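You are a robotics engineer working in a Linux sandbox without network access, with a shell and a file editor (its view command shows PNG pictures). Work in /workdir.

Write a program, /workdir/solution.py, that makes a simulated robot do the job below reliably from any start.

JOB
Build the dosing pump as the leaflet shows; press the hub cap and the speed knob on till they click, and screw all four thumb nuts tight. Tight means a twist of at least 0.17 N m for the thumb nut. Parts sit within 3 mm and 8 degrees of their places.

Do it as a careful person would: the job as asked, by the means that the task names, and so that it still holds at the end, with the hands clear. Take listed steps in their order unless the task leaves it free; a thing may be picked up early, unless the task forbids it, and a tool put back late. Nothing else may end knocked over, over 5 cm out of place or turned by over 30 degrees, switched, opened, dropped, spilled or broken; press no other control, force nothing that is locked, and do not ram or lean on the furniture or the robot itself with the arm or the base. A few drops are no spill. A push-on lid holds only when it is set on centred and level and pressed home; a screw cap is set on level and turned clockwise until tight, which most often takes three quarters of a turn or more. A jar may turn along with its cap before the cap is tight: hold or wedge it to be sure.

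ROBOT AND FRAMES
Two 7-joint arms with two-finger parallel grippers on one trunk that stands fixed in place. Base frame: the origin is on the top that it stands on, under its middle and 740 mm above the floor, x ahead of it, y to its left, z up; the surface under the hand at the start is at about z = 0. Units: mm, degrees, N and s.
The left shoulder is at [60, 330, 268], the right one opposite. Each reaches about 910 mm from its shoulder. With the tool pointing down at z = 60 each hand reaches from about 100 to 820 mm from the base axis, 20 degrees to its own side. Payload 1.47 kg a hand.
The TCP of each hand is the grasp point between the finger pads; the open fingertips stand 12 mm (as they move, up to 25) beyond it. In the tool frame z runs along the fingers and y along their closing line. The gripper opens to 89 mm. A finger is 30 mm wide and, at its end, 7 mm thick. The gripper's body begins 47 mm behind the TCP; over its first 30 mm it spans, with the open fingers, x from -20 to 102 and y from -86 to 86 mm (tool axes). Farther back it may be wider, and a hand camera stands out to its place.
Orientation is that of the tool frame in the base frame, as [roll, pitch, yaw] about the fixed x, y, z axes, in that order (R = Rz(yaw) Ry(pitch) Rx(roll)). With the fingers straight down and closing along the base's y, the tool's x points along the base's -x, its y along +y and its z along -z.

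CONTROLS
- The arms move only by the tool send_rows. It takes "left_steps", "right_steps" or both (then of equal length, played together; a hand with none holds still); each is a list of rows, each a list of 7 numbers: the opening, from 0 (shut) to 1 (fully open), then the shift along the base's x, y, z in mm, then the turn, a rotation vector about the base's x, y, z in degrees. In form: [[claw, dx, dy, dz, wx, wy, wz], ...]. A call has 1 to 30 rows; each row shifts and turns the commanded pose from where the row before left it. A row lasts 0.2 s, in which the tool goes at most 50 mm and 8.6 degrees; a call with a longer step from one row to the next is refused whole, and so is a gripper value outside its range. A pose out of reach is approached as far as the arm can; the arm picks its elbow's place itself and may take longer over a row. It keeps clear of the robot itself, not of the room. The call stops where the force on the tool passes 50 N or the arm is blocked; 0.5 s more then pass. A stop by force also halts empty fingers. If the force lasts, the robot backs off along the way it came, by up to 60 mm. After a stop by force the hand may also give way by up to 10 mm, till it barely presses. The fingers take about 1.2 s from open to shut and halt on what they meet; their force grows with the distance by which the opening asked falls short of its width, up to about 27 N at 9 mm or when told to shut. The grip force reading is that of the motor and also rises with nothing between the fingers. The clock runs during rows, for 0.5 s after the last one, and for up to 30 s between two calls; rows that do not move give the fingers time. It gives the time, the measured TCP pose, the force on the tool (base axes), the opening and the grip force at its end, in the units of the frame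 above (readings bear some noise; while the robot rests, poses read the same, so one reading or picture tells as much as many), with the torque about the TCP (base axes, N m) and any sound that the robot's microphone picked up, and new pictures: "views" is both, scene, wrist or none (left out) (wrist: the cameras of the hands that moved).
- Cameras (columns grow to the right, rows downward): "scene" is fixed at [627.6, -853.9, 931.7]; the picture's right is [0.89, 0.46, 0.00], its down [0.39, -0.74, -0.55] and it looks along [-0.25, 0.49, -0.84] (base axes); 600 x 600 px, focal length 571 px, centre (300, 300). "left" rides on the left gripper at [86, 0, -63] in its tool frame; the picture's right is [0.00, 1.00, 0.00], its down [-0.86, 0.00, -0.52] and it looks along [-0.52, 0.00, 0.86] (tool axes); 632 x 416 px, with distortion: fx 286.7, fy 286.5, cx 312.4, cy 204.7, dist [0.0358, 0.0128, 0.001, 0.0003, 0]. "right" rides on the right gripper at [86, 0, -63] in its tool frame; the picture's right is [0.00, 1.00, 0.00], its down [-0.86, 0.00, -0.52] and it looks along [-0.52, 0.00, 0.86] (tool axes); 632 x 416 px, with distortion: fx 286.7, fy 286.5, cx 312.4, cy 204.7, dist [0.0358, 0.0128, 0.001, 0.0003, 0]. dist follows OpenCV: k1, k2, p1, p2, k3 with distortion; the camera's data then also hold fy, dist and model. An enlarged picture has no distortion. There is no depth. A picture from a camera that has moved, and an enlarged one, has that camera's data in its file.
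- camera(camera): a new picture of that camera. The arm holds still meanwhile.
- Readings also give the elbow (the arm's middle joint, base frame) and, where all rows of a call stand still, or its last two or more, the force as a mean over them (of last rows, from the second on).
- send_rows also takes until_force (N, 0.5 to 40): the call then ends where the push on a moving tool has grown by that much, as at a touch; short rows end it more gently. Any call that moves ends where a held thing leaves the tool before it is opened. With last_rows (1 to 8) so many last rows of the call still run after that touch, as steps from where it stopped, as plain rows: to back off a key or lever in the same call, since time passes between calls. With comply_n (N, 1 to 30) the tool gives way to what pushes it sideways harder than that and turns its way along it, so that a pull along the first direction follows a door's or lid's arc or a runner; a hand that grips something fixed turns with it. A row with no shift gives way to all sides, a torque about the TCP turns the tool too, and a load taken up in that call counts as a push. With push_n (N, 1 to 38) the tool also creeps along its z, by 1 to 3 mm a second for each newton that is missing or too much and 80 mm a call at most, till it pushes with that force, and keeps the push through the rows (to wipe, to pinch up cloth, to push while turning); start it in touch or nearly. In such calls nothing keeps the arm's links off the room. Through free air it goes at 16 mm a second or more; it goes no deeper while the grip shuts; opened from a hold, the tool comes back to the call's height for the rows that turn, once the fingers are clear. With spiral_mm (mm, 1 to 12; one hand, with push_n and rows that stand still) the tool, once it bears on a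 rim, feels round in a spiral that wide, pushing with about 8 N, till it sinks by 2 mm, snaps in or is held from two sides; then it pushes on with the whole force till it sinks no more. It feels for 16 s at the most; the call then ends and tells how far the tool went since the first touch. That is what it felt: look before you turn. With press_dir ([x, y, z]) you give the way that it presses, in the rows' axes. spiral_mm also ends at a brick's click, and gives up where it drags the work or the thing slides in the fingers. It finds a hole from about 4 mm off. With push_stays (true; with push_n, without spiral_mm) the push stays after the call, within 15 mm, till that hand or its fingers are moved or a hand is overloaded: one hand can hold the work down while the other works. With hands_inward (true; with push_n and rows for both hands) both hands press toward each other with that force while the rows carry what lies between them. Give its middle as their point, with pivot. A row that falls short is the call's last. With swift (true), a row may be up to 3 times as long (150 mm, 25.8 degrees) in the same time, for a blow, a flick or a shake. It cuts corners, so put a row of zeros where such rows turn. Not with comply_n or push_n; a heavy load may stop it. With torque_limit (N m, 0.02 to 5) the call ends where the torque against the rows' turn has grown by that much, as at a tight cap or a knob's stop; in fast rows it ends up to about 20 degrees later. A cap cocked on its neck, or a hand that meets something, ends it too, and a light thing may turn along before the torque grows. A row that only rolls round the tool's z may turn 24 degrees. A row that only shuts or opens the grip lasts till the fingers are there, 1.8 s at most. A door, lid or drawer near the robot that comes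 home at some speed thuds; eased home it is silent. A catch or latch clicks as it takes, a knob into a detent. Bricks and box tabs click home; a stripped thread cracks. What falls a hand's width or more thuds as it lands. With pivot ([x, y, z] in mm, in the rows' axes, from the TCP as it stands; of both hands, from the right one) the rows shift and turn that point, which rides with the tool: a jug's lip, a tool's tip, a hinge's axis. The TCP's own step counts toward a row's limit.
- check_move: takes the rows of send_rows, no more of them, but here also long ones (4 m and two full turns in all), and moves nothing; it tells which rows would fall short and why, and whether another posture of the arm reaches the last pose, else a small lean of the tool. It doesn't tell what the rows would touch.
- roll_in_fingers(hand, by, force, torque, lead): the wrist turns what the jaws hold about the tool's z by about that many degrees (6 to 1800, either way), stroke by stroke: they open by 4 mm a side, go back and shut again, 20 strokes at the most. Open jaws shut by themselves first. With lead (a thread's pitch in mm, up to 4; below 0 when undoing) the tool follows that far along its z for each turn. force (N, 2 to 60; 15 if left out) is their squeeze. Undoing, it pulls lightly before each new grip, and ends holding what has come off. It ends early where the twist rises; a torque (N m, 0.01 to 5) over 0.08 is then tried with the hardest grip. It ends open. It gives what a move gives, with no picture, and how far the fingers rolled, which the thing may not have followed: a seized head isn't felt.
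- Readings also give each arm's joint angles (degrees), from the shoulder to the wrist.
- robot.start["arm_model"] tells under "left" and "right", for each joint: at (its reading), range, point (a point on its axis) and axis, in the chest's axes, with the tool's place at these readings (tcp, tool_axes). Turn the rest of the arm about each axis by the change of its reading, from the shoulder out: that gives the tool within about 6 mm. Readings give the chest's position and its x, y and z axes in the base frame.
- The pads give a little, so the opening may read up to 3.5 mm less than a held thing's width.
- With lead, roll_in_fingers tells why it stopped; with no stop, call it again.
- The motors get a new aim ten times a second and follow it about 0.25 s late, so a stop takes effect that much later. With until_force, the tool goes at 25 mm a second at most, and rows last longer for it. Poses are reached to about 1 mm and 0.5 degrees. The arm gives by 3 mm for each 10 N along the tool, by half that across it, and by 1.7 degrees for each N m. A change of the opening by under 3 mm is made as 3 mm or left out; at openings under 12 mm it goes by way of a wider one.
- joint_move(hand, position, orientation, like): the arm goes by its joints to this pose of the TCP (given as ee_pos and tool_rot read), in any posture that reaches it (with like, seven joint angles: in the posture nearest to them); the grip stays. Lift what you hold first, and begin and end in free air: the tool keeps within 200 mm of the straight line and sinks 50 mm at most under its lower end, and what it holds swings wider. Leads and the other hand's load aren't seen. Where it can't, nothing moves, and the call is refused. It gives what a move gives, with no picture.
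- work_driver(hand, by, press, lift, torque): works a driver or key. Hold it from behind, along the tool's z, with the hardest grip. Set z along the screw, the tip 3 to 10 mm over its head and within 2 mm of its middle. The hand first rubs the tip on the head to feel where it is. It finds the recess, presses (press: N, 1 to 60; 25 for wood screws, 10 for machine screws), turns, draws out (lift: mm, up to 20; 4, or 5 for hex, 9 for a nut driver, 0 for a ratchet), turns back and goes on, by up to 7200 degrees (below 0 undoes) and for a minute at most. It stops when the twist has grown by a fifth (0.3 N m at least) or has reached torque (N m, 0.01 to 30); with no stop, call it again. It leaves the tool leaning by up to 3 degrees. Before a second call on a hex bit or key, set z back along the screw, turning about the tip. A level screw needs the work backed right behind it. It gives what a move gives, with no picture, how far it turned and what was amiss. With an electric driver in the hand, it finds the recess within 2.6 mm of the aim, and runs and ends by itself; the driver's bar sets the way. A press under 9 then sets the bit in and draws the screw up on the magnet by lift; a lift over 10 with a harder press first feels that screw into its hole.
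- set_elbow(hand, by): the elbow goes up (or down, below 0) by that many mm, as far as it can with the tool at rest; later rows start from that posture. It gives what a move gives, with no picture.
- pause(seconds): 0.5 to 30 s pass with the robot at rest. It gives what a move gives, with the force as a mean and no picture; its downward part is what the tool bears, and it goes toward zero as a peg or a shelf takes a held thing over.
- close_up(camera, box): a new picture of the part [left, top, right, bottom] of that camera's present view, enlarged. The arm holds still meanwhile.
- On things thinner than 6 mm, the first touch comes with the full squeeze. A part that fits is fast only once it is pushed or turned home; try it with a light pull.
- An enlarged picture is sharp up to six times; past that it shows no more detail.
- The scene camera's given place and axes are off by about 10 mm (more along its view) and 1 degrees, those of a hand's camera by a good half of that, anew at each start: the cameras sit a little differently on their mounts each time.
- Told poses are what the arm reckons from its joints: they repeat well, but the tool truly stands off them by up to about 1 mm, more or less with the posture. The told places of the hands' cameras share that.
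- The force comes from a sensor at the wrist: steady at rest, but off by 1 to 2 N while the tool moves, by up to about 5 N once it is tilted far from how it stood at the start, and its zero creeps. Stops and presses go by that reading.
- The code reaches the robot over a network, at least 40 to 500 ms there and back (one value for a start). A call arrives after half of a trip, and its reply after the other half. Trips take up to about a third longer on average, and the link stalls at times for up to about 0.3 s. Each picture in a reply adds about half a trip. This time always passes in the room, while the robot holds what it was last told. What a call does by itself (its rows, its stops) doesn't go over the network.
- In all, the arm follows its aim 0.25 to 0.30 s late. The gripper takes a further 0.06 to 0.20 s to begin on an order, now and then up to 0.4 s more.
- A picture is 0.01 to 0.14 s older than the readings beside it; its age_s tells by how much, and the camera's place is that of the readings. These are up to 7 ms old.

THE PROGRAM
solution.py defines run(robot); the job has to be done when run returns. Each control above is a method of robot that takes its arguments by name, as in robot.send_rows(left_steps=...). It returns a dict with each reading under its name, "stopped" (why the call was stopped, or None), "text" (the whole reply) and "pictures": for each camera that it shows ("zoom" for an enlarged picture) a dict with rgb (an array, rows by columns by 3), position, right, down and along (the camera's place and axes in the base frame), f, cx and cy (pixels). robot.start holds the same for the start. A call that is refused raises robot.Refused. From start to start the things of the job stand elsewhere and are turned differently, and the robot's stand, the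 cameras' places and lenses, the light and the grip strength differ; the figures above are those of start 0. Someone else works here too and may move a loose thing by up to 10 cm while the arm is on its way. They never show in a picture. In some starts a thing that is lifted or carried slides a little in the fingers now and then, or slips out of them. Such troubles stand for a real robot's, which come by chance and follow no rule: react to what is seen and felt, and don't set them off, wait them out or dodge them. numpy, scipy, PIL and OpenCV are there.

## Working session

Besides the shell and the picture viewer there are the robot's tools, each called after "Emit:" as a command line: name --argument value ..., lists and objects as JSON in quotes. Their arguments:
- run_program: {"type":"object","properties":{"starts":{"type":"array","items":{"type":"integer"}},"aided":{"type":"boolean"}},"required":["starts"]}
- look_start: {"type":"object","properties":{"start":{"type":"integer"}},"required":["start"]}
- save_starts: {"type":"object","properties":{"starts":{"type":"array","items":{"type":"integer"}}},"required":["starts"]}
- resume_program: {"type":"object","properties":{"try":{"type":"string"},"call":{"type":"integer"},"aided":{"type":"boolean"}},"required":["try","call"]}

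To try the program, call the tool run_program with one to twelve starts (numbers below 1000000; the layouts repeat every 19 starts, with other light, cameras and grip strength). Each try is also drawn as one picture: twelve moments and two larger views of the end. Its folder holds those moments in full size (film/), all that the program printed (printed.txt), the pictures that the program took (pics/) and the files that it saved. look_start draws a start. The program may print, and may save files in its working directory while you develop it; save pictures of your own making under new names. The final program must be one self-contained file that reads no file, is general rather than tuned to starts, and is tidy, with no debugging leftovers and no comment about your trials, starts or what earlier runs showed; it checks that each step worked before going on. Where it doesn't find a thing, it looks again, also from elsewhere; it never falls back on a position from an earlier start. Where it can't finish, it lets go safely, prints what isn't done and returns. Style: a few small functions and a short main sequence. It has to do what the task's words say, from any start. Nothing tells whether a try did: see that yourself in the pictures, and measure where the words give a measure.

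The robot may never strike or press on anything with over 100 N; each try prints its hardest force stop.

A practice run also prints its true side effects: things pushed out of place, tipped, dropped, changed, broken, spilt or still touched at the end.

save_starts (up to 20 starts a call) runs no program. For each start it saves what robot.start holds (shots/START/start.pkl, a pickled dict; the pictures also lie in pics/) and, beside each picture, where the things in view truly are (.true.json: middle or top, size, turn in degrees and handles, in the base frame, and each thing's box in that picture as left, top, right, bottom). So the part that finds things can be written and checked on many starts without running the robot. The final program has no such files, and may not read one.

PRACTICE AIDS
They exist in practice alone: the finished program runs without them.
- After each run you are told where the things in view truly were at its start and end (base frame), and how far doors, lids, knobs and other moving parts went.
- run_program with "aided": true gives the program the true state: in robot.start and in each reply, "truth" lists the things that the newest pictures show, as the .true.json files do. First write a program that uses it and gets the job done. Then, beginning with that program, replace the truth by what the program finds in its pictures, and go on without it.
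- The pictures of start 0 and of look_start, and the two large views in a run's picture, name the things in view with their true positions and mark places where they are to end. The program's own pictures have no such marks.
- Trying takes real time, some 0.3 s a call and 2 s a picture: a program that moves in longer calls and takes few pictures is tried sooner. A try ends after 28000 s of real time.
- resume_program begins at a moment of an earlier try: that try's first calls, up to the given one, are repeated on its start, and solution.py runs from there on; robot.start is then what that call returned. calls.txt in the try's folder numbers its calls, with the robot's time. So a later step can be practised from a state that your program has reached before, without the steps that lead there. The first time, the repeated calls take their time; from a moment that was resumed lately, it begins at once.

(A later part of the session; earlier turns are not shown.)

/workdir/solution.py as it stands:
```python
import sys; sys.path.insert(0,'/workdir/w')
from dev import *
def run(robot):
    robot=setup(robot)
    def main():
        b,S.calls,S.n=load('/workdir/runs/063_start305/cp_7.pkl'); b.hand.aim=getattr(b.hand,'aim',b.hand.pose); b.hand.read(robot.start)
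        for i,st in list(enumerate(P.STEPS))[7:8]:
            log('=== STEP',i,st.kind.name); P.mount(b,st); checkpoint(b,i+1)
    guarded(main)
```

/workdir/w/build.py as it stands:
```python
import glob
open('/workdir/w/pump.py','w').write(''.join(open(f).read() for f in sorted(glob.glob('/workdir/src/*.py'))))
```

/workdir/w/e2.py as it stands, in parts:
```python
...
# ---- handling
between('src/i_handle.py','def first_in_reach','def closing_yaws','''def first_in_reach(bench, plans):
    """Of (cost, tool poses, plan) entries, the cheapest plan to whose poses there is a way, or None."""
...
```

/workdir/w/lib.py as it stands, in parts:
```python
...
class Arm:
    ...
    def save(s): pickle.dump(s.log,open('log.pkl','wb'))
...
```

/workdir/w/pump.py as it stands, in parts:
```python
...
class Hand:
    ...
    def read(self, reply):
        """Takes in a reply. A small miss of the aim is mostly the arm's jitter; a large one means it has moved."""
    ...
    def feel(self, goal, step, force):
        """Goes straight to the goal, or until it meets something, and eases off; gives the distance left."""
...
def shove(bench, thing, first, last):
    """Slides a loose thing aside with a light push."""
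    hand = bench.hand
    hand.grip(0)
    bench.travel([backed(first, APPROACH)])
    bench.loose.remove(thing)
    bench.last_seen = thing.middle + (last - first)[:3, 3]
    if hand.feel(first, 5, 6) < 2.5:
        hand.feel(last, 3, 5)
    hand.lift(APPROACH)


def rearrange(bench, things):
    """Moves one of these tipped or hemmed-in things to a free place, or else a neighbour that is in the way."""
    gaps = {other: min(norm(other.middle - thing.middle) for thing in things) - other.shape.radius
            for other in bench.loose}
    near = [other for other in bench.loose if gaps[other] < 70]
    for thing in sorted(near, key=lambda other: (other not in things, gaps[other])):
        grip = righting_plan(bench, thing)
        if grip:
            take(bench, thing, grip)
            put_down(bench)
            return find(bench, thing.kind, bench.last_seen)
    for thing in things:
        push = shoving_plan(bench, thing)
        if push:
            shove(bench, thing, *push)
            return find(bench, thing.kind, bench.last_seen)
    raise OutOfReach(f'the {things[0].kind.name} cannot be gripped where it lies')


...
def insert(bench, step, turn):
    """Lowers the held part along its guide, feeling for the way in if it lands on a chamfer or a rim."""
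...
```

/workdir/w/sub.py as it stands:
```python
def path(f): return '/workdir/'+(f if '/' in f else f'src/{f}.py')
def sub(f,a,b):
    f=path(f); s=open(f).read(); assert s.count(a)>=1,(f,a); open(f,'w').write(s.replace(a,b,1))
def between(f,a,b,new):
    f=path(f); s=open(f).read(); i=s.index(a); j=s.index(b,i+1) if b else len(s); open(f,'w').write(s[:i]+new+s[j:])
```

```bash
cd /workdir && python3 - <<'EOF'
import sys; sys.path.insert(0,'w')
from sub import *
sub('i_handle','''    bench.last_seen = thing.middle + (last - first)[:3, 3]
    if hand.feel(first, 5, 6) < 2.5:
        hand.feel(last, 3, 5)
''','''    if hand.feel(first, 5, 6) < 2.5:
        hand.feel(last, 3, 6)
    bench.last_seen = thing.middle + (hand.pose - first)[:3, 3] * (1, 1, 0)
''')
sub('i_handle','''"""Moves one of these tipped or hemmed-in things to a free place, or else a neighbour that is in the way."""''',
 '''"""Moves one of these tipped or hemmed-in things to a free place, or else a neighbour; failing that, shoves one."""''')
EOF
python3 w/build.py; awk 'length>120' w/pump.py; python3 -m pyflakes w/pump.py 2>&1 | head; cp w/pump.py solution.py; cp w/pump.py w/pump_065.py; python3 -c "
import ast;ast.parse(open('solution.py').read());import solution;print('ok')"; rm -rf __pycache__; diff w/pump_059.py solution.py; grep -n "open(\|truth\|import " solution.py
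```

```text
python3.13: No module named pyflakes
ok
581c581
< STROKE = 110  # how far a leaning hand can turn close to the arm's foot
---
> STROKE = 110  # how far the hand turns a nut at a time; close to the arm's foot it has no room for more
766,770c766,770
<         """Screws down what is between the fingers; gives the turns that were made, and whether it has come tight."""
<         done, tight = 0, False
<         while turns - done > .1 and not tight:
<             by = min(turns - done, 5) * 360
<             reply = self.call('roll_in_fingers', hand='right', by=by, force=20, torque=torque, lead=PITCH)
---
>         """Screws down what is between the fingers, stroke by stroke; gives the turns made, and whether it is tight."""
>         start, done, tight = self.aim, 0, False
>         while done < turns and not tight:
>             self.follow([raised(start, -done * PITCH)])
>             reply = self.call('roll_in_fingers', hand='right', by=STROKE, force=20, torque=torque, lead=PITCH)
1182c1182,1184
<     return note(bench, kind, fit.pose) if plain and fit.spread > .44 else None
---
>     middle = apply(fit.pose, kind.shape.middle)
>     known = any(thing.kind is kind and norm(thing.middle - middle) < 8 for thing in bench.loose)
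>     return note(bench, kind, fit.pose) if plain and not known and fit.spread > .44 else None
1234c1236
< APPROACH = 60
---
> APPROACH, SHOVE = 60, 45
1343a1346,1378
> def ways_out(obstacles, thing):
>     """The directions in which a thing can slide to where it has more room, with the room that it gains."""
>     foot, top = thing.shape.foot(thing.pose), apply(thing.pose, thing.shape.corners)[:, 2].max()
>     around = (obstacles - thing.middle)[(obstacles[:, 2] > foot + 2) & (obstacles[:, 2] < top + 80)]
>     for way in ROUND if foot < BOARD + 2 else ():
>         first, *rooms = (norm((around - polar(far, way))[:, :2], axis=1).min() for far in range(0, SHOVE + 1, 5))
>         if min(rooms) > first - 1 and rooms[-1] > first + 5 and on_table(thing.middle + polar(2 * SHOVE, way)):
>             yield way, rooms[-1] - first
> 
> 
> def pushes(thing, way):
>     """Poses from which the shut fingertips can push a thing in this direction, with their costs."""
>     points, foot = apply(thing.pose, thing.shape.points), thing.shape.foot(thing.pose)
>     for turn, tilt, height, aside in itertools.product(range(0, 360, 90), (-22, 0, 25), (2, 8, 14), (-6, 0, 6)):
>         behind = np.ptp(points @ polar(1, way)) / 2 + (14 if turn % 180 else 18)
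>         tips = np.append((thing.middle - polar(behind, way) + polar(aside, way + 90))[:2], foot + height)
>         pose = backed(tool_pose(tips, way + turn, tilt), finger_reach(0))
>         if tips[2] < points[:, 2].max() - 2 and clearance(points, pose, hand_boxes(0)) > .5:
>             yield height / 4 + abs(tilt) / 10 + abs(aside) / (6 if turn % 180 else 2), pose
> 
> 
> def shoving_plan(bench, thing):
>     """The first and the last pose of a push that slides a thing into the open. Or None."""
>     obstacles, plans = bench.obstacles(thing), []
>     obstacles = obstacles[norm((obstacles - thing.middle)[:, :2], axis=1) < 400]
>     for way, gain in ways_out(obstacles, thing):
>         for cost, first in pushes(thing, way):
>             poses = [nudged(first, polar(far, way)) for far in np.linspace(0, SHOVE + 4, 5)]
>             cost += max(trouble_of(obstacles, pose, 0) for pose in poses) - gain / 5
>             plans.append((cost, poses[::4], poses[::4]))
>     return first_in_reach(bench, plans)
> 
> 
1432a1468,1479
> def shove(bench, thing, first, last):
>     """Slides a loose thing aside with a light push."""
>     hand = bench.hand
>     hand.grip(0)
>     bench.travel([backed(first, APPROACH)])
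>     bench.loose.remove(thing)
>     if hand.feel(first, 5, 6) < 2.5:
>         hand.feel(last, 3, 6)
>     bench.last_seen = thing.middle + (hand.pose - first)[:3, 3] * (1, 1, 0)
>     hand.lift(APPROACH)
> 
> 
1434c1481
<     """Moves one of these tipped or hemmed-in things to a free place, or else a neighbour that is in the way."""
---
>     """Moves one of these tipped or hemmed-in things to a free place, or else a neighbour; failing that, shoves one."""
1443a1491,1495
>     for thing in things:
>         push = shoving_plan(bench, thing)
>         if push:
>             shove(bench, thing, *push)
>             return find(bench, thing.kind, bench.last_seen)
1600,1602c1652,1654
< def hover(bench, thing, height, width):
<     """Brings the fingers over a mounted part; gives the pose with their tips this high above its foot."""
<     obstacles = bench.obstacles(thing)
---
> def hover(bench, thing, height, width, turn=0):
>     """Brings the fingers over a mounted part, set for a turn; gives the pose with their tips so high over its foot."""
>     obstacles, plans = bench.obstacles(thing), []
1604,1605c1656,1660
<     poses = [tool_pose(thing.pose[:3, 3] + (height + finger_reach(width)) * Z, yaw) for yaw in ROUND]
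<     pose = first_in_reach(bench, [(trouble_of(obstacles, pose, width), [pose], pose) for pose in poses])
---
>     for yaw in ROUND:
>         pose = tool_pose(thing.pose[:3, 3] + (height + finger_reach(width)) * Z, yaw)
>         lopsided = abs(wrist(pose)[2] - turn / 2 - 180) if turn else 0
>         plans.append((trouble_of(obstacles, pose, width) + lopsided / 9, [pose], pose))
>     pose = first_in_reach(bench, plans)
1628c1683
<     pose, left = hover(bench, nut, 6, NUT_WIDTH), (nut.pose - bench.seat(step))[2, 3]
---
>     pose, left = hover(bench, nut, 6, NUT_WIDTH, STROKE), (nut.pose - bench.seat(step))[2, 3]
1632c1687
<     if not (turns or tight):
---
>     if turns < .1 and not tight:
6:import itertools
7:from contextlib import suppress
8:from dataclasses import dataclass
9:from functools import lru_cache
11:import cv2
12:import numpy as np
13:from numpy.linalg import det, inv, norm
14:from scipy.optimize import least_squares
15:from scipy.spatial import ConvexHull
16:from scipy.spatial.transform import Rotation
```

Emit:
run_program --starts '[315,316,317,318,319,321,322,323,324,325,326,327]'

```text
start 315: the program ran to its end; ended at 2369 s after 1056 calls; force stops 0; side effects: none; picture: runs/065_start315/film.png
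truly, at the start (base frame, mm): pump motor middle [332.0, -304.0, 69.0], turned -45.0 degrees; thrust washer middle [269.0, -105.0, 22.0], turned -44.0 degrees; drive disc middle [164.0, -6.0, 25.0], turned -44.0 degrees; roller pin middle [116.0, -56.0, 22.0], turned -44.0 degrees; roller middle [103.0, -209.0, 10.0], turned -121.0 degrees; roller pin middle [152.0, -91.0, 22.0], turned -44.0 degrees; roller pin middle [188.0, -125.0, 22.0], turned -44.0 degrees; roller middle [199.0, -340.0, 10.0], turned 144.0 degrees; keeper disc middle [219.0, -57.0, 24.0], turned -44.0 degrees; track housing middle [505.0, -407.0, 28.0], turned -32.0 degrees; inlet fitting middle [420.0, -535.0, 15.0], turned -149.0 degrees; outlet fitting middle [563.0, -669.0, 11.0], turned -116.0 degrees; pump cover middle [651.0, -491.0, 30.0], turned -41.0 degrees; hub cap middle [425.0, -253.0, 7.0], turned 74.0 degrees; speed knob middle [273.0, -380.0, 9.0], turned 74.0 degrees; thumb nut middle [686.0, -353.0, 8.0], turned -112.0 degrees
truly, at the end (base frame, mm): pump motor middle [332.0, -304.0, 69.0], turned -45.0 degrees; thrust washer middle [312.0, -283.0, 64.0], turned 149.0 degrees; keeper disc middle [312.0, -283.0, 98.0], turned -45.0 degrees; track housing middle [311.0, -283.0, 90.0], turned -45.0 degrees; inlet fitting middle [256.0, -312.0, 102.0], turned -45.0 degrees; outlet fitting middle [281.0, -338.0, 102.0], turned -45.0 degrees; pump cover middle [312.0, -283.0, 128.0], turned -45.0 degrees; hub cap middle [311.0, -283.0, 110.0], turned 27.0 degrees; speed knob middle [378.0, -349.0, 72.0], turned 157.0 degrees; thumb nut middle [311.0, -226.0, 131.0], turned -117.0 degrees; thumb nut middle [368.0, -283.0, 131.0], turned 32.0 degrees; thumb nut middle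 [255.0, -283.0, 131.0], turned -83.0 degrees; thumb nut middle [311.0, -339.0, 131.0], turned -53.0 degrees; dosing pump leaflet middle [548.0, -73.0, 133.0], turned -29.0 degrees; cover parts board middle [633.0, -548.0, 10.0], turned -41.0 degrees
Trying again, since the part has slipped out of the fingers.
The pump is built.

start 316: the program ran to its end; ended at 2119 s after 954 calls; force stops 0; side effects: none; picture: runs/065_start316/film.png
truly, at the start (base frame, mm): pump motor middle [280.0, -359.0, 69.0], turned 128.0 degrees; thrust washer middle [270.0, -124.0, 22.0], turned -46.0 degrees; drive disc middle [170.0, -19.0, 25.0], turned -46.0 degrees; roller middle [110.0, 48.0, 10.0], turned 27.0 degrees; roller pin middle [154.0, -104.0, 22.0], turned -46.0 degrees; roller pin middle [188.0, -140.0, 22.0], turned -46.0 degrees; roller middle [49.0, -206.0, 10.0], turned -110.0 degrees; keeper disc middle [221.0, -73.0, 24.0], turned -46.0 degrees; track housing middle [447.0, -441.0, 28.0], turned -46.0 degrees; inlet fitting middle [771.0, -519.0, 9.0], turned -130.0 degrees; outlet fitting middle [511.0, -634.0, 15.0], turned 105.0 degrees; pump cover middle [668.0, -413.0, 30.0], turned -42.0 degrees; hub cap middle [533.0, -404.0, 7.0], turned 174.0 degrees; speed knob middle [418.0, -159.0, 9.0], turned 172.0 degrees; thumb nut middle [620.0, -490.0, 20.0], turned -46.0 degrees; thumb nut middle [424.0, -566.0, 8.0], turned -24.0 degrees
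truly, at the end (base frame, mm): pump motor middle [280.0, -359.0, 69.0], turned 128.0 degrees; keeper disc middle [299.0, -383.0, 98.0], turned -112.0 degrees; track housing middle [298.0, -382.0, 90.0], turned 128.0 degrees; inlet fitting middle [356.0, -360.0, 102.0], turned 128.0 degrees; outlet fitting middle [334.0, -331.0, 102.0], turned 128.0 degrees; pump cover middle [298.0, -383.0, 128.0], turned -51.0 degrees; hub cap middle [299.0, -383.0, 110.0], turned 139.0 degrees; speed knob middle [240.0, -309.0, 72.0], turned 151.0 degrees; thumb nut middle [305.0, -326.0, 131.0], turned -48.0 degrees; thumb nut middle [355.0, -389.0, 131.0], turned -30.0 degrees; thumb nut middle [292.0, -439.0, 131.0], turned -12.0 degrees; dosing pump leaflet middle [533.0, -32.0, 133.0], turned -53.0 degrees; cover parts board middle [649.0, -470.0, 10.0], turned -42.0 degrees
Trying again, since the part has slipped out of the fingers.
Trying again, since the thumb nut is not where it was.
The pump is built.

start 317: the program ran to its end; ended at 2116 s after 1099 calls; force stops 0; side effects: none; picture: runs/065_start317/film.png
truly, at the start (base frame, mm): pump motor middle [322.0, -295.0, 69.0], turned -45.0 degrees; thrust washer middle [266.0, -88.0, 22.0], turned -45.0 degrees; drive disc middle [164.0, 14.0, 25.0], turned -45.0 degrees; roller middle [187.0, -296.0, 10.0], turned -63.0 degrees; roller middle [199.0, -336.0, 10.0], turned -138.0 degrees; roller middle [300.0, -114.0, 22.0], turned -19.0 degrees; keeper disc middle [217.0, -39.0, 24.0], turned -45.0 degrees; track housing middle [474.0, -403.0, 28.0], turned -32.0 degrees; inlet fitting middle [508.0, -558.0, 27.0], turned 113.0 degrees; outlet fitting middle [598.0, -333.0,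 15.0], turned 56.0 degrees; pump cover middle [635.0, -458.0, 30.0], turned -45.0 degrees; hub cap middle [355.0, 43.0, 7.0], turned -164.0 degrees; thumb nut middle [807.0, -527.0, 8.0], turned 139.0 degrees; thumb nut middle [546.0, -263.0, 8.0], turned -141.0 degrees; thumb nut middle [670.0, -619.0, 8.0], turned 93.0 degrees; thumb nut middle [443.0, -262.0, 8.0], turned 49.0 degrees
truly, at the end (base frame, mm): pump motor middle [321.0, -295.0, 69.0], turned -45.0 degrees; thrust washer middle [301.0, -273.0, 64.0], turned -60.0 degrees; roller middle [316.0, -258.0, 85.0], turned -22.0 degrees; keeper disc middle [301.0, -274.0, 98.0], turned -45.0 degrees; track housing middle [301.0, -273.0, 90.0], turned -45.0 degrees; inlet fitting middle [246.0, -302.0, 102.0], turned -45.0 degrees; outlet fitting middle [272.0, -328.0, 102.0], turned -45.0 degrees; pump cover middle [300.0, -273.0, 128.0], turned -45.0 degrees; hub cap middle [300.0, -273.0, 110.0], turned 76.0 degrees; speed knob middle [367.0, -340.0, 72.0], turned -42.0 degrees; thumb nut middle [300.0, -330.0, 131.0], turned 130.0 degrees; thumb nut middle [357.0, -273.0, 131.0], turned -102.0 degrees; thumb nut middle [244.0, -274.0, 131.0], turned 136.0 degrees; thumb nut middle [300.0, -217.0, 131.0], turned -11.0 degrees; dosing pump leaflet middle [595.0, -105.0, 133.0], turned -45.0 degrees; cover parts board middle [614.0, -515.0, 10.0], turned -45.0 degrees
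The pump is built.

start 318: the program ran to its end; ended at 2113 s after 899 calls; force stops 0; side effects: none; picture: runs/065_start318/film.png
truly, at the start (base frame, mm): pump motor middle [322.0, -311.0, 69.0], turned -49.0 degrees; thrust washer middle [276.0, -120.0, 22.0], turned -45.0 degrees; drive disc middle [173.0, -18.0, 25.0], turned -45.0 degrees; roller middle [325.0, -148.0, 10.0], turned 71.0 degrees; roller middle [363.0, -165.0, 10.0], turned -81.0 degrees; keeper disc middle [226.0, -71.0, 24.0], turned -45.0 degrees; track housing middle [455.0, -456.0, 28.0], turned -48.0 degrees; inlet fitting middle [639.0, -333.0, 15.0], turned 148.0 degrees; outlet fitting middle [615.0, -567.0, 27.0], turned -135.0 degrees; pump cover middle [634.0, -479.0, 30.0], turned -43.0 degrees; hub cap middle [173.0, -168.0, 19.0], turned -42.0 degrees; speed knob middle [218.0, -371.0, 9.0], turned -55.0 degrees; thumb nut middle [559.0, -396.0, 8.0], turned -69.0 degrees; thumb nut middle [523.0, -313.0, 8.0], turned -51.0 degrees; thumb nut middle [720.0, -529.0, 20.0], turned -40.0 degrees; thumb nut middle [709.0, -627.0, 8.0], turned 26.0 degrees
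truly, at the end (base frame, mm): pump motor middle [322.0, -311.0, 69.0], turned -49.0 degrees; roller middle [282.0, -282.0, 85.0], turned -56.0 degrees; keeper disc middle [302.0, -289.0, 98.0], turned -49.0 degrees; track housing middle [302.0, -289.0, 90.0], turned -48.0 degrees; inlet fitting middle [246.0, -315.0, 102.0], turned -48.0 degrees; outlet fitting middle [269.0, -341.0, 102.0], turned -48.0 degrees; pump cover middle [302.0, -289.0, 128.0], turned -49.0 degrees; hub cap middle [302.0, -289.0, 110.0], turned -92.0 degrees; speed knob middle [364.0, -360.0, 72.0], turned 3.0 degrees; thumb nut middle [245.0, -285.0, 131.0], turned -30.0 degrees; thumb nut middle [306.0, -232.0, 131.0], turned -73.0 degrees; thumb nut middle [358.0, -293.0, 131.0], turned -46.0 degrees; thumb nut middle [298.0, -345.0, 131.0], turned 124.0 degrees; cover parts board middle [615.0, -537.0, 10.0], turned -43.0 degrees; dosing pump leaflet middle [487.0, -70.0, 133.0], turned -44.0 degrees
Trying again, since the roller was not gripped.
The pump is built.

start 319: the program ran to its end; ended at 2363 s after 941 calls; force stops 0; side effects: none; picture: runs/065_start319/film.png
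truly, at the start (base frame, mm): pump motor middle [354.0, -285.0, 69.0], turned -70.0 degrees; thrust washer middle [276.0, -120.0, 22.0], turned -45.0 degrees; drive disc middle [173.0, -18.0, 25.0], turned -45.0 degrees; roller middle [318.0, -77.0, 10.0], turned 102.0 degrees; roller middle [288.0, -2.0, 10.0], turned -158.0 degrees; roller pin middle [194.0, -138.0, 22.0], turned -45.0 degrees; roller middle [57.0, -173.0, 10.0], turned 6.0 degrees; keeper disc middle [226.0, -71.0, 24.0], turned -45.0 degrees; track housing middle [436.0, -475.0, 28.0], turned -43.0 degrees; inlet fitting middle [764.0, -588.0, 9.0], turned -97.0 degrees; outlet fitting middle [566.0, -686.0, 27.0], turned -89.0 degrees; pump cover middle [627.0, -543.0, 30.0], turned -55.0 degrees; hub cap middle [406.0, -105.0, 7.0], turned -123.0 degrees; speed knob middle [241.0, 29.0, 9.0], turned 94.0 degrees; thumb nut middle [521.0, -373.0, 8.0], turned -70.0 degrees; thumb nut middle [725.0, -406.0, 8.0], turned -44.0 degrees
truly, at the end (base frame, mm): pump motor middle [354.0, -285.0, 69.0], turned -70.0 degrees; thrust washer middle [344.0, -257.0, 64.0], turned -71.0 degrees; drive disc middle [345.0, -256.0, 70.0], turned -70.0 degrees; roller middle [365.0, -249.0, 85.0], turned 77.0 degrees; roller middle [328.0, -243.0, 85.0], turned 58.0 degrees; roller pin middle [341.0, -277.0, 87.0], turned -39.0 degrees; keeper disc middle [345.0, -257.0, 98.0], turned -70.0 degrees; track housing middle [344.0, -257.0, 90.0], turned -71.0 degrees; inlet fitting middle [283.0, -259.0, 102.0], turned -71.0 degrees; outlet fitting middle [295.0, -293.0, 102.0], turned -71.0 degrees; pump cover middle [344.0, -257.0, 128.0], turned -70.0 degrees; hub cap middle [344.0, -257.0, 110.0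], turned -118.0 degrees; speed knob middle [376.0, -345.0, 72.0], turned -6.0 degrees; thumb nut middle [293.0, -232.0, 131.0], turned -54.0 degrees; thumb nut middle [320.0, -308.0, 131.0], turned -88.0 degrees; thumb nut middle [395.0, -281.0, 131.0], turned -173.0 degrees
Trying again, since the roller was not gripped.
Trying again, since the part has slipped out of the fingers.
The pump is built.

start 321: the program ran to its end; ended at 2268 s after 1084 calls; force stops 0; side effects: none; picture: runs/065_start321/film.png
truly, at the start (base frame, mm): pump motor middle [342.0, -307.0, 69.0], turned -44.0 degrees; thrust washer middle [253.0, -114.0, 22.0], turned -45.0 degrees; roller middle [25.0, -170.0, 10.0], turned 108.0 degrees; roller middle [90.0, -221.0, 10.0], turned -21.0 degrees; roller pin middle [171.0, -131.0, 22.0], turned -45.0 degrees; roller middle [299.0, -446.0, 10.0], turned -3.0 degrees; keeper disc middle [203.0, -64.0, 24.0], turned -45.0 degrees; track housing middle [469.0, -426.0, 28.0], turned 30.0 degrees; inlet fitting middle [804.0, -517.0, 15.0], turned 112.0 degrees; outlet fitting middle [515.0, -689.0, 15.0], turned -29.0 degrees; pump cover middle [603.0, -496.0, 30.0], turned -45.0 degrees; hub cap middle [165.0, -225.0, 19.0], turned -49.0 degrees; speed knob middle [211.0, -355.0, 9.0], turned 160.0 degrees; thumb nut middle [372.0, -526.0, 8.0], turned -173.0 degrees; thumb nut middle [564.0, -390.0, 8.0], turned -120.0 degrees; thumb nut middle [714.0, -624.0, 8.0], turned -76.0 degrees
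truly, at the end (base frame, mm): pump motor middle [342.0, -306.0, 69.0], turned -44.0 degrees; keeper disc middle [321.0, -286.0, 98.0], turned -45.0 degrees; track housing middle [321.0, -285.0, 90.0], turned -44.0 degrees; inlet fitting middle [266.0, -315.0, 102.0], turned -44.0 degrees; outlet fitting middle [293.0, -340.0, 102.0], turned -44.0 degrees; pump cover middle [320.0, -286.0, 128.0], turned -44.0 degrees; hub cap middle [320.0, -285.0, 110.0], turned -74.0 degrees; speed knob middle [388.0, -351.0, 72.0], turned -120.0 degrees; thumb nut middle [319.0, -229.0, 131.0], turned -164.0 degrees; thumb nut middle [377.0, -284.0, 131.0], turned -91.0 degrees; thumb nut middle [322.0, -342.0, 131.0], turned -57.0 degrees; thumb nut middle [264.0, -287.0, 131.0], turned 156.0 degrees; cover parts board middle [582.0, -553.0, 10.0], turned -45.0 degrees; dosing pump leaflet middle [552.0, -42.0, 133.0], turned -31.0 degrees
Trying again, since the part has slipped out of the fingers.
The pump is built.

start 322: the program ran to its end; ended at 2183 s after 906 calls; force stops 0; side effects: none; picture: runs/065_start322/film.png
truly, at the start (base frame, mm): pump motor middle [337.0, -289.0, 69.0], turned 15.0 degrees; thrust washer middle [226.0, -132.0, 22.0], turned -44.0 degrees; drive disc middle [122.0, -31.0, 25.0], turned -44.0 degrees; roller pin middle [73.0, -82.0, 22.0], turned -44.0 degrees; roller middle [358.0, -86.0, 10.0], turned 58.0 degrees; roller pin middle [109.0, -116.0, 22.0], turned -44.0 degrees; roller middle [217.0, -380.0, 10.0], turned -58.0 degrees; roller pin middle [145.0, -151.0, 22.0], turned -44.0 degrees; roller middle [290.0, -94.0, 9.0], turned 124.0 degrees; keeper disc middle [176.0, -83.0, 24.0], turned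 -44.0 degrees; track housing middle [413.0, -460.0, 28.0], turned -52.0 degrees; inlet fitting middle [678.0, -615.0, 15.0], turned 173.0 degrees; outlet fitting middle [514.0, -674.0, 15.0], turned -110.0 degrees; pump cover middle [628.0, -463.0, 30.0], turned -46.0 degrees; speed knob middle [291.0, 13.0, 9.0], turned -109.0 degrees; thumb nut middle [563.0, -536.0, 20.0], turned -155.0 degrees
truly, at the end (base frame, mm): pump motor middle [337.0, -289.0, 69.0], turned 15.0 degrees; roller middle [303.0, -276.0, 85.0], turned -2.0 degrees; roller middle [294.0, -311.0, 85.0], turned -175.0 degrees; keeper disc middle [308.0, -297.0, 98.0], turned 135.0 degrees; track housing middle [308.0, -297.0, 90.0], turned 14.0 degrees; inlet fitting middle [306.0, -358.0, 102.0], turned 14.0 degrees; outlet fitting middle [340.0, -349.0, 102.0], turned 14.0 degrees; pump cover middle [308.0, -296.0, 128.0], turned -75.0 degrees; hub cap middle [308.0, -297.0, 110.0], turned -152.0 degrees; speed knob middle [399.0, -273.0, 72.0], turned -169.0 degrees; thumb nut middle [279.0, -346.0, 131.0], turned 177.0 degrees; thumb nut middle [337.0, -248.0, 131.0], turned -102.0 degrees; thumb nut middle [259.0, -268.0, 131.0], turned -14.0 degrees; thumb nut middle [357.0, -325.0, 131.0], turned 87.0 degrees; dosing pump leaflet middle [564.0, -88.0, 133.0], turned -50.0 degrees; cover parts board middle [606.0, -519.0, 10.0], turned -46.0 degrees
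The pump is built.

start 323: the program ran to its end; ended at 2236 s after 1062 calls; force stops 0; side effects: none; picture: runs/065_start323/film.png
truly, at the start (base frame, mm): pump motor middle [307.0, -331.0, 69.0], turned -59.0 degrees; thrust washer middle [318.0, -79.0, 22.0], turned -48.0 degrees; drive disc middle [221.0, 29.0, 25.0], turned -48.0 degrees; roller pin middle [169.0, -18.0, 22.0], turned -48.0 degrees; roller middle [297.0, 39.0, 10.0], turned -30.0 degrees; roller pin middle [202.0, -55.0, 22.0], turned -48.0 degrees; roller middle [409.0, -272.0, 10.0], turned 71.0 degrees; roller pin middle [235.0, -92.0, 22.0], turned -48.0 degrees; roller middle [416.0, -180.0, 10.0], turned -148.0 degrees; keeper disc middle [271.0, -27.0, 24.0], turned -48.0 degrees; track housing middle [534.0, -312.0, 28.0], turned -115.0 degrees; inlet fitting middle [509.0, -542.0, 15.0], turned -129.0 degrees; outlet fitting middle [732.0, -569.0, 15.0], turned 26.0 degrees; pump cover middle [666.0, -399.0, 30.0], turned -41.0 degrees; hub cap middle [144.0, -267.0, 7.0], turned 65.0 degrees; speed knob middle [456.0, -390.0, 9.0], turned 128.0 degrees
truly, at the end (base frame, mm): pump motor middle [307.0, -331.0, 69.0], turned -59.0 degrees; drive disc middle [292.0, -306.0, 70.0], turned -179.0 degrees; roller middle [293.0, -326.0, 85.0], turned 162.0 degrees; roller middle [274.0, -296.0, 85.0], turned 154.0 degrees; keeper disc middle [292.0, -305.0, 98.0], turned -59.0 degrees; track housing middle [292.0, -305.0, 90.0], turned -59.0 degrees; inlet fitting middle [232.0, -320.0, 102.0], turned -59.0 degrees; outlet fitting middle [250.0, -351.0, 102.0], turned -59.0 degrees; pump cover middle [292.0, -305.0, 128.0], turned -59.0 degrees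; hub cap middle [292.0, -305.0, 110.0], turned -7.0 degrees; speed knob middle [341.0, -386.0, 72.0], turned 99.0 degrees; thumb nut middle [278.0, -360.0, 131.0], turned -65.0 degrees; thumb nut middle [347.0, -319.0, 131.0], turned 39.0 degrees; thumb nut middle [305.0, -250.0, 131.0], turned 145.0 degrees; thumb nut middle [237.0, -292.0, 131.0], turned -148.0 degrees; cover parts board middle [649.0, -457.0, 10.0], turned -41.0 degrees
The pump is built.

start 324: the program ran to its end; ended at 2265 s after 962 calls; force stops 0; side effects: none; picture: runs/065_start324/film.png
truly, at the start (base frame, mm): pump motor middle [333.0, -313.0, 69.0], turned 81.0 degrees; thrust washer middle [297.0, -108.0, 22.0], turned -48.0 degrees; drive disc middle [200.0, 0.0, 25.0], turned -48.0 degrees; roller pin middle [148.0, -47.0, 22.0], turned -48.0 degrees; roller middle [367.0, -73.0, 9.0], turned 132.0 degrees; roller pin middle [181.0, -85.0, 22.0], turned -48.0 degrees; roller middle [91.0, 16.0, 10.0], turned -9.0 degrees; roller pin middle [215.0, -122.0, 22.0], turned -48.0 degrees; roller middle [444.0, -175.0, 10.0], turned 81.0 degrees; keeper disc middle [250.0, -56.0, 24.0], turned -48.0 degrees; track housing middle [454.0, -440.0, 28.0], turned 133.0 degrees; inlet fitting middle [596.0, -342.0, 15.0], turned 126.0 degrees; outlet fitting middle [633.0, -583.0, 27.0], turned 164.0 degrees; pump cover middle [635.0, -458.0, 30.0], turned -45.0 degrees; hub cap middle [79.0, -163.0, 7.0], turned 176.0 degrees; speed knob middle [103.0, -209.0, 9.0], turned -165.0 degrees
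truly, at the end (base frame, mm): pump motor middle [333.0, -313.0, 69.0], turned 81.0 degrees; thrust washer middle [327.0, -343.0, 64.0], turned -103.0 degrees; drive disc middle [328.0, -343.0, 70.0], turned 80.0 degrees; roller middle [342.0, -327.0, 85.0], turned -135.0 degrees; roller pin middle [342.0, -327.0, 87.0], turned -73.0 degrees; roller middle [308.0, -339.0, 85.0], turned 101.0 degrees; keeper disc middle [328.0, -343.0, 98.0], turned -159.0 degrees; track housing middle [327.0, -343.0, 90.0], turned 81.0 degrees; inlet fitting middle [382.0, -370.0, 102.0], turned 81.0 degrees; outlet fitting middle [388.0, -335.0, 102.0], turned 81.0 degrees; pump cover middle [328.0, -343.0, 128.0], turned -10.0 degrees; hub cap middle [328.0, -343.0, 110.0], turned -109.0 degrees; speed knob middle [343.0, -250.0, 72.0], turned -124.0 degrees; thumb nut middle [361.0, -389.0, 131.0], turned -105.0 degrees; thumb nut middle [295.0, -297.0, 131.0], turned -142.0 degrees; thumb nut middle [374.0, -310.0, 131.0], turned -44.0 degrees
The pump is built.

start 325: the program ran to its end; ended at 2348 s after 904 calls; force stops 0; side effects: none; picture: runs/065_start325/film.png
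truly, at the start (base frame, mm): pump motor middle [280.0, -396.0, 69.0], turned -134.0 degrees; thrust washer middle [280.0, -187.0, 22.0], turned -50.0 degrees; drive disc middle [186.0, -77.0, 25.0], turned -50.0 degrees; roller pin middle [133.0, -122.0, 22.0], turned -50.0 degrees; roller middle [185.0, -294.0, 22.0], turned -101.0 degrees; roller pin middle [165.0, -160.0, 22.0], turned -50.0 degrees; roller middle [215.0, -262.0, 22.0], turned 162.0 degrees; roller pin middle [197.0, -198.0, 22.0], turned -50.0 degrees; keeper disc middle [234.0, -134.0, 24.0], turned -50.0 degrees; track housing middle [491.0, -372.0, 28.0], turned 43.0 degrees; inlet fitting middle [464.0, -615.0, 15.0], turned 76.0 degrees; outlet fitting middle [776.0, -582.0, 15.0], turned 40.0 degrees; pump cover middle [659.0, -483.0, 30.0], turned -46.0 degrees; hub cap middle [-12.0, -260.0, 7.0], turned 131.0 degrees; speed knob middle [139.0, 59.0, 9.0], turned 171.0 degrees; thumb nut middle [427.0, -259.0, 8.0], turned -24.0 degrees
truly, at the end (base frame, mm): pump motor middle [280.0, -396.0, 69.0], turned -134.0 degrees; thrust washer middle [301.0, -374.0, 64.0], turned 28.0 degrees; roller pin middle [306.0, -354.0, 87.0], turned -33.0 degrees; keeper disc middle [302.0, -374.0, 98.0], turned -134.0 degrees; track housing middle [302.0, -375.0, 90.0], turned -134.0 degrees; inlet fitting middle [271.0, -321.0, 102.0], turned -134.0 degrees; outlet fitting middle [246.0, -347.0, 102.0], turned -134.0 degrees; pump cover middle [301.0, -374.0, 128.0], turned -44.0 degrees; hub cap middle [301.0, -375.0, 110.0], turned 0.0 degrees; speed knob middle [236.0, -442.0, 72.0], turned 141.0 degrees; thumb nut middle [358.0, -373.0, 131.0], turned -65.0 degrees; thumb nut middle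 [245.0, -376.0, 131.0], turned 23.0 degrees; thumb nut middle [302.0, -431.0, 131.0], turned -167.0 degrees; thumb nut middle [300.0, -318.0, 131.0], turned 83.0 degrees; cover parts board middle [637.0, -539.0, 10.0], turned -46.0 degrees
The pump is built.

start 326: the program ran to its end; ended at 2317 s after 1198 calls; force stops 0; side effects: none; picture: runs/065_start326/film.png
truly, at the start (base frame, mm): pump motor middle [337.0, -318.0, 69.0], turned -123.0 degrees; thrust washer middle [285.0, -71.0, 22.0], turned -48.0 degrees; drive disc middle [187.0, 37.0, 25.0], turned -48.0 degrees; roller pin middle [135.0, -11.0, 22.0], turned -48.0 degrees; roller middle [175.0, -236.0, 10.0], turned -180.0 degrees; roller pin middle [169.0, -48.0, 22.0], turned -48.0 degrees; roller middle [272.0, 91.0, 10.0], turned 24.0 degrees; roller pin middle [203.0, -85.0, 22.0], turned -48.0 degrees; roller middle [303.0, -186.0, 10.0], turned 158.0 degrees; keeper disc middle [238.0, -19.0, 24.0], turned -48.0 degrees; track housing middle [483.0, -405.0, 28.0], turned -45.0 degrees; inlet fitting middle [689.0, -484.0, 27.0], turned 125.0 degrees; outlet fitting middle [694.0, -545.0, 27.0], turned 69.0 degrees; pump cover middle [723.0, -388.0, 30.0], turned -50.0 degrees; hub cap middle [323.0, 56.0, 7.0], turned 63.0 degrees; speed knob middle [388.0, -54.0, 9.0], turned 77.0 degrees
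truly, at the end (base frame, mm): pump motor middle [337.0, -318.0, 69.0], turned -123.0 degrees; thrust washer middle [353.0, -293.0, 64.0], turned -36.0 degrees; roller pin middle [355.0, -272.0, 87.0], turned 173.0 degrees; roller middle [371.0, -305.0, 85.0], turned -70.0 degrees; roller pin middle [334.0, -302.0, 87.0], turned -96.0 degrees; roller middle [355.0, -272.0, 85.0], turned 155.0 degrees; keeper disc middle [354.0, -293.0, 98.0], turned -123.0 degrees; track housing middle [352.0, -292.0, 90.0], turned -123.0 degrees; inlet fitting middle [312.0, -245.0, 102.0], turned -123.0 degrees; outlet fitting middle [293.0, -275.0, 102.0], turned -123.0 degrees; pump cover middle [354.0, -293.0, 128.0], turned -33.0 degrees; hub cap middle [353.0, -293.0, 110.0], turned -45.0 degrees; speed knob middle [302.0, -372.0, 72.0], turned 121.0 degrees; thumb nut middle [298.0, -305.0, 131.0], turned -46.0 degrees; thumb nut middle [341.0, -238.0, 131.0], turned -20.0 degrees; thumb nut middle [365.0, -348.0, 131.0], turned -106.0 degrees
Trying again, since the track housing is not where it was.
Trying again, since the part has slipped out of the fingers.
The pump is built.

start 327: the program ran to its end; ended at 2514 s after 1121 calls; force stops 0; side effects: none; picture: runs/065_start327/film.png
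truly, at the start (base frame, mm): pump motor middle [261.0, -340.0, 69.0], turned 35.0 degrees; thrust washer middle [255.0, -122.0, 22.0], turned -46.0 degrees; drive disc middle [155.0, -17.0, 25.0], turned -46.0 degrees; roller middle [302.0, -15.0, 10.0], turned 16.0 degrees; roller pin middle [139.0, -101.0, 22.0], turned -46.0 degrees; roller middle [284.0, 26.0, 10.0], turned 76.0 degrees; roller pin middle [174.0, -138.0, 22.0], turned -46.0 degrees; roller middle [75.0, -216.0, 10.0], turned 63.0 degrees; keeper disc middle [207.0, -71.0, 24.0], turned -46.0 degrees; track housing middle [446.0, -232.0, 28.0], turned -38.0 degrees; inlet fitting middle [603.0, -547.0, 27.0], turned -134.0 degrees; outlet fitting middle [735.0, -585.0, 15.0], turned -135.0 degrees; pump cover middle [653.0, -438.0, 30.0], turned -46.0 degrees; hub cap middle [398.0, -140.0, 7.0], turned 66.0 degrees; speed knob middle [138.0, -254.0, 9.0], turned 48.0 degrees; thumb nut middle [694.0, -602.0, 8.0], turned 128.0 degrees
truly, at the end (base frame, mm): pump motor middle [261.0, -340.0, 69.0], turned 35.0 degrees; thrust washer middle [237.0, -357.0, 64.0], turned -129.0 degrees; roller middle [229.0, -377.0, 85.0], turned 27.0 degrees; roller middle [225.0, -341.0, 85.0], turned -84.0 degrees; track housing middle [237.0, -358.0, 90.0], turned 35.0 degrees; inlet fitting middle [256.0, -417.0, 102.0], turned 35.0 degrees; outlet fitting middle [285.0, -397.0, 102.0], turned 35.0 degrees; pump cover middle [237.0, -358.0, 128.0], turned -55.0 degrees; hub cap middle [236.0, -357.0, 110.0], turned 85.0 degrees; speed knob middle [314.0, -304.0, 72.0], turned 27.0 degrees; thumb nut middle [247.0, -302.0, 131.0], turned 128.0 degrees; thumb nut middle [181.0, -347.0, 131.0], turned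 93.0 degrees; thumb nut middle [226.0, -413.0, 131.0], turned 97.0 degrees; thumb nut middle [292.0, -367.0, 131.0], turned -114.0 degrees; dosing pump leaflet middle [566.0, -56.0, 133.0], turned -53.0 degrees; cover parts board middle [631.0, -494.0, 10.0], turned -46.0 degrees
Trying again, since the part has slipped out of the fingers.
Trying again, since the part has slipped out of the fingers.
Trying again, since the part has slipped out of the fingers.
The pump is built.
```

```bash
cd /workdir && cmp solution.py w/pump_065.py && echo same && wc -l solution.py && ls runs | grep '^065' && ls runs/065_start316 runs/065_start316/film
```

```text
same
1766 solution.py
065_start315
065_start316
065_start317
065_start318
065_start319
065_start321
065_start322
065_start323
065_start324
065_start325
065_start326
065_start327
runs/065_start316:
calls.txt
film
film.png
pics
printed.txt
solution.py

runs/065_start316/film:
00_0s.png
01_59s.png
02_99s.png
03_208s.png
04_328s.png
05_506s.png
06_696s.png
07_959s.png
08_1187s.png
09_1474s.png
10_1730s.png
11_2119s.png
```

View /workdir/runs/065_start316/film.png

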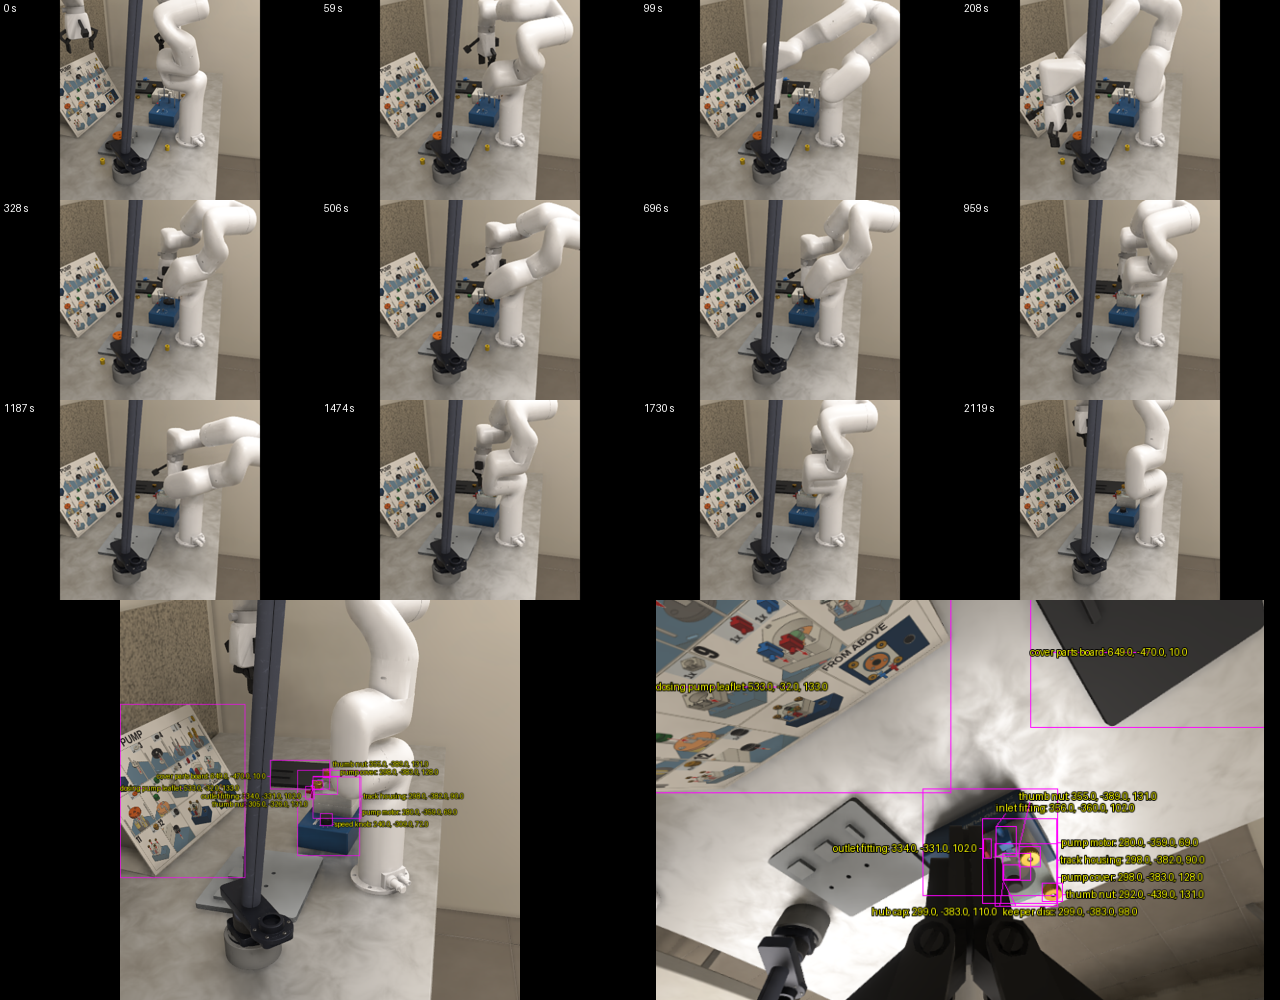

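```bash
cd /workdir && for s in 316 319 324 326; do echo "== $s"; ls runs/065_start$s/pics | grep png | tail -6; grep -n -i "nut" runs/065_start$s/printed.txt | tail -14; tail -3 runs/065_start$s/printed.txt; done
```

```text
== 316
933_zoom.png
979_zoom.png
989_zoom.png
996_zoom.png
997_zoom.png
998_zoom.png
2:Trying again, since the thumb nut is not where it was.
Trying again, since the part has slipped out of the fingers.
Trying again, since the thumb nut is not where it was.
The pump is built.
== 319
978_zoom.png
979_zoom.png
980_zoom.png
993_zoom.png
998_zoom.png
999_zoom.png
Trying again, since the roller was not gripped.
Trying again, since the part has slipped out of the fingers.
The pump is built.
== 324
917_zoom.png
962_zoom.png
972_zoom.png
982_zoom.png
990_zoom.png
997_zoom.png
The pump is built.
== 326
876_zoom.png
882_zoom.png
887_zoom.png
888_zoom.png
934_zoom.png
998_zoom.png
Trying again, since the track housing is not where it was.
Trying again, since the part has slipped out of the fingers.
The pump is built.
```

```bash
cd /workdir && for s in 316 319 324 326; do echo "== $s"; ls runs/065_start$s/pics | grep png | sort -n | tail -12 | tr '\n' ' '; echo; tail -4 runs/065_start$s/calls.txt | cut -c1-220; done; grep -n "^def \|^class " solution.py | tail -40; sed -n '/^def run/,$p' solution.py
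```

```text
== 316
920_zoom.png 927_zoom.png 932_zoom.png 933_zoom.png 979_zoom.png 989_zoom.png 996_zoom.png 997_zoom.png 998_zoom.png 1004_zoom.png 1009_zoom.png 1010_zoom.png 
951 2112.2 s send_rows
952 2115.2 s send_rows
953 2116.1 s set_elbow
954 2118.5 s joint_move
== 319
903_zoom.png 909_zoom.png 914_zoom.png 915_zoom.png 960_zoom.png 971_zoom.png 978_zoom.png 979_zoom.png 980_zoom.png 993_zoom.png 998_zoom.png 999_zoom.png 
938 2356.5 s send_rows
939 2358.9 s send_rows
940 2361.6 s send_rows
941 2362.7 s joint_move
== 324
917_zoom.png 962_zoom.png 972_zoom.png 982_zoom.png 990_zoom.png 997_zoom.png 1004_zoom.png 1005_zoom.png 1006_zoom.png 1014_zoom.png 1019_zoom.png 1020_zoom.png 
959 2258.7 s send_rows
960 2261.0 s send_rows
961 2264.0 s send_rows
962 2265.0 s joint_move
== 326
1169_zoom.png 1175_zoom.png 1180_zoom.png 1181_zoom.png 1226_zoom.png 1236_zoom.png 1243_zoom.png 1244_zoom.png 1245_zoom.png 1252_zoom.png 1257_zoom.png 1258_zoom.png 
1195 2309.3 s send_rows
1196 2311.6 s send_rows
1197 2315.4 s send_rows
1198 2316.6 s joint_move
1214:def find_parts(bench):
1222:def take_stock(bench):
1241:def trouble_of(obstacles, pose, width, least=.5):
1247:def doubt(bench, pose):
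1252:def first_in_reach(bench, plans):
1267:def direct_plan(bench, thing, seat):
1281:def closing_yaws(thing):
1289:def squared(thing, yaw):
1298:def loose_grips(thing, yaw, tilt, tipping):
1320:def tippings(thing, yaw):
1331:def righting_plan(bench, thing):
1346:def ways_out(obstacles, thing):
1356:def pushes(thing, way):
1367:def shoving_plan(bench, thing):
1379:def close_in(bench, thing, grip):
1398:def take(bench, thing, grip):
1416:def see_hold(bench):
1435:def let_go(bench):
1444:def put_down(bench):
1468:def shove(bench, thing, first, last):
1480:def rearrange(bench, things):
1499:def fetch(bench, kind, seat):
1517:def free_hand(bench):
1541:class Step:
1551:def find_pump(bench):
1565:def follow_pump(bench, shape, thing):
1578:def aim(bench, step, turn):
1590:def insert(bench, step, turn):
1607:def check_seat(bench, step, seat):
1622:def note_if_stuck(bench, step, seat):
1632:def fell_into_place(bench, step):
1644:def place(bench, step):
1652:def hover(bench, thing, height, width, turn=0):
1668:def press(bench, step):
1680:def screw(bench, step):
1699:def persist(task, bench, step):
1716:def leaflet_steps():
1736:def mount(bench, step):
1743:def give_up(bench):
1754:def run(robot):
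def run(robot):
    bench, remaining = Bench(robot), list(STEPS)
    try:
        park_left_arm(robot)
        take_stock(bench)
        while remaining:
            mount(bench, remaining[0])
            remaining.pop(0)
        print('The pump is built.')
    except (Trouble, ValueError) as trouble:
        print(f'Stopped, since {trouble}. Not done:', ', '.join(step.kind.name for step in remaining))
        give_up(bench)
    bench.hand.unwind()
```

```bash
cd /workdir && python3 - <<'E'
from PIL import Image, ImageDraw
import glob,os
rows=[]
for s in (316,319,324,326):
    fs=sorted(glob.glob(f'runs/065_start{s}/pics/*.png'),key=lambda f:int(os.path.basename(f).split('_')[0]))
    rows.append((s,fs[-9:]))
W,H=400,264
im=Image.new('RGB',(W*4,H*4))
for r,(s,fs) in enumerate(rows):
    for c,f in enumerate([fs[1],fs[3],fs[6],fs[8]]):
        t=Image.open(f).convert('RGB'); t.thumbnail((W,H)); d=ImageDraw.Draw(t); d.text((4,4),f'{s} {os.path.basename(f)}',fill=(255,0,255)); im.paste(t,(c*W,r*H))
im.save('w/final_nuts.png')
E
```

```text
(no output)
```

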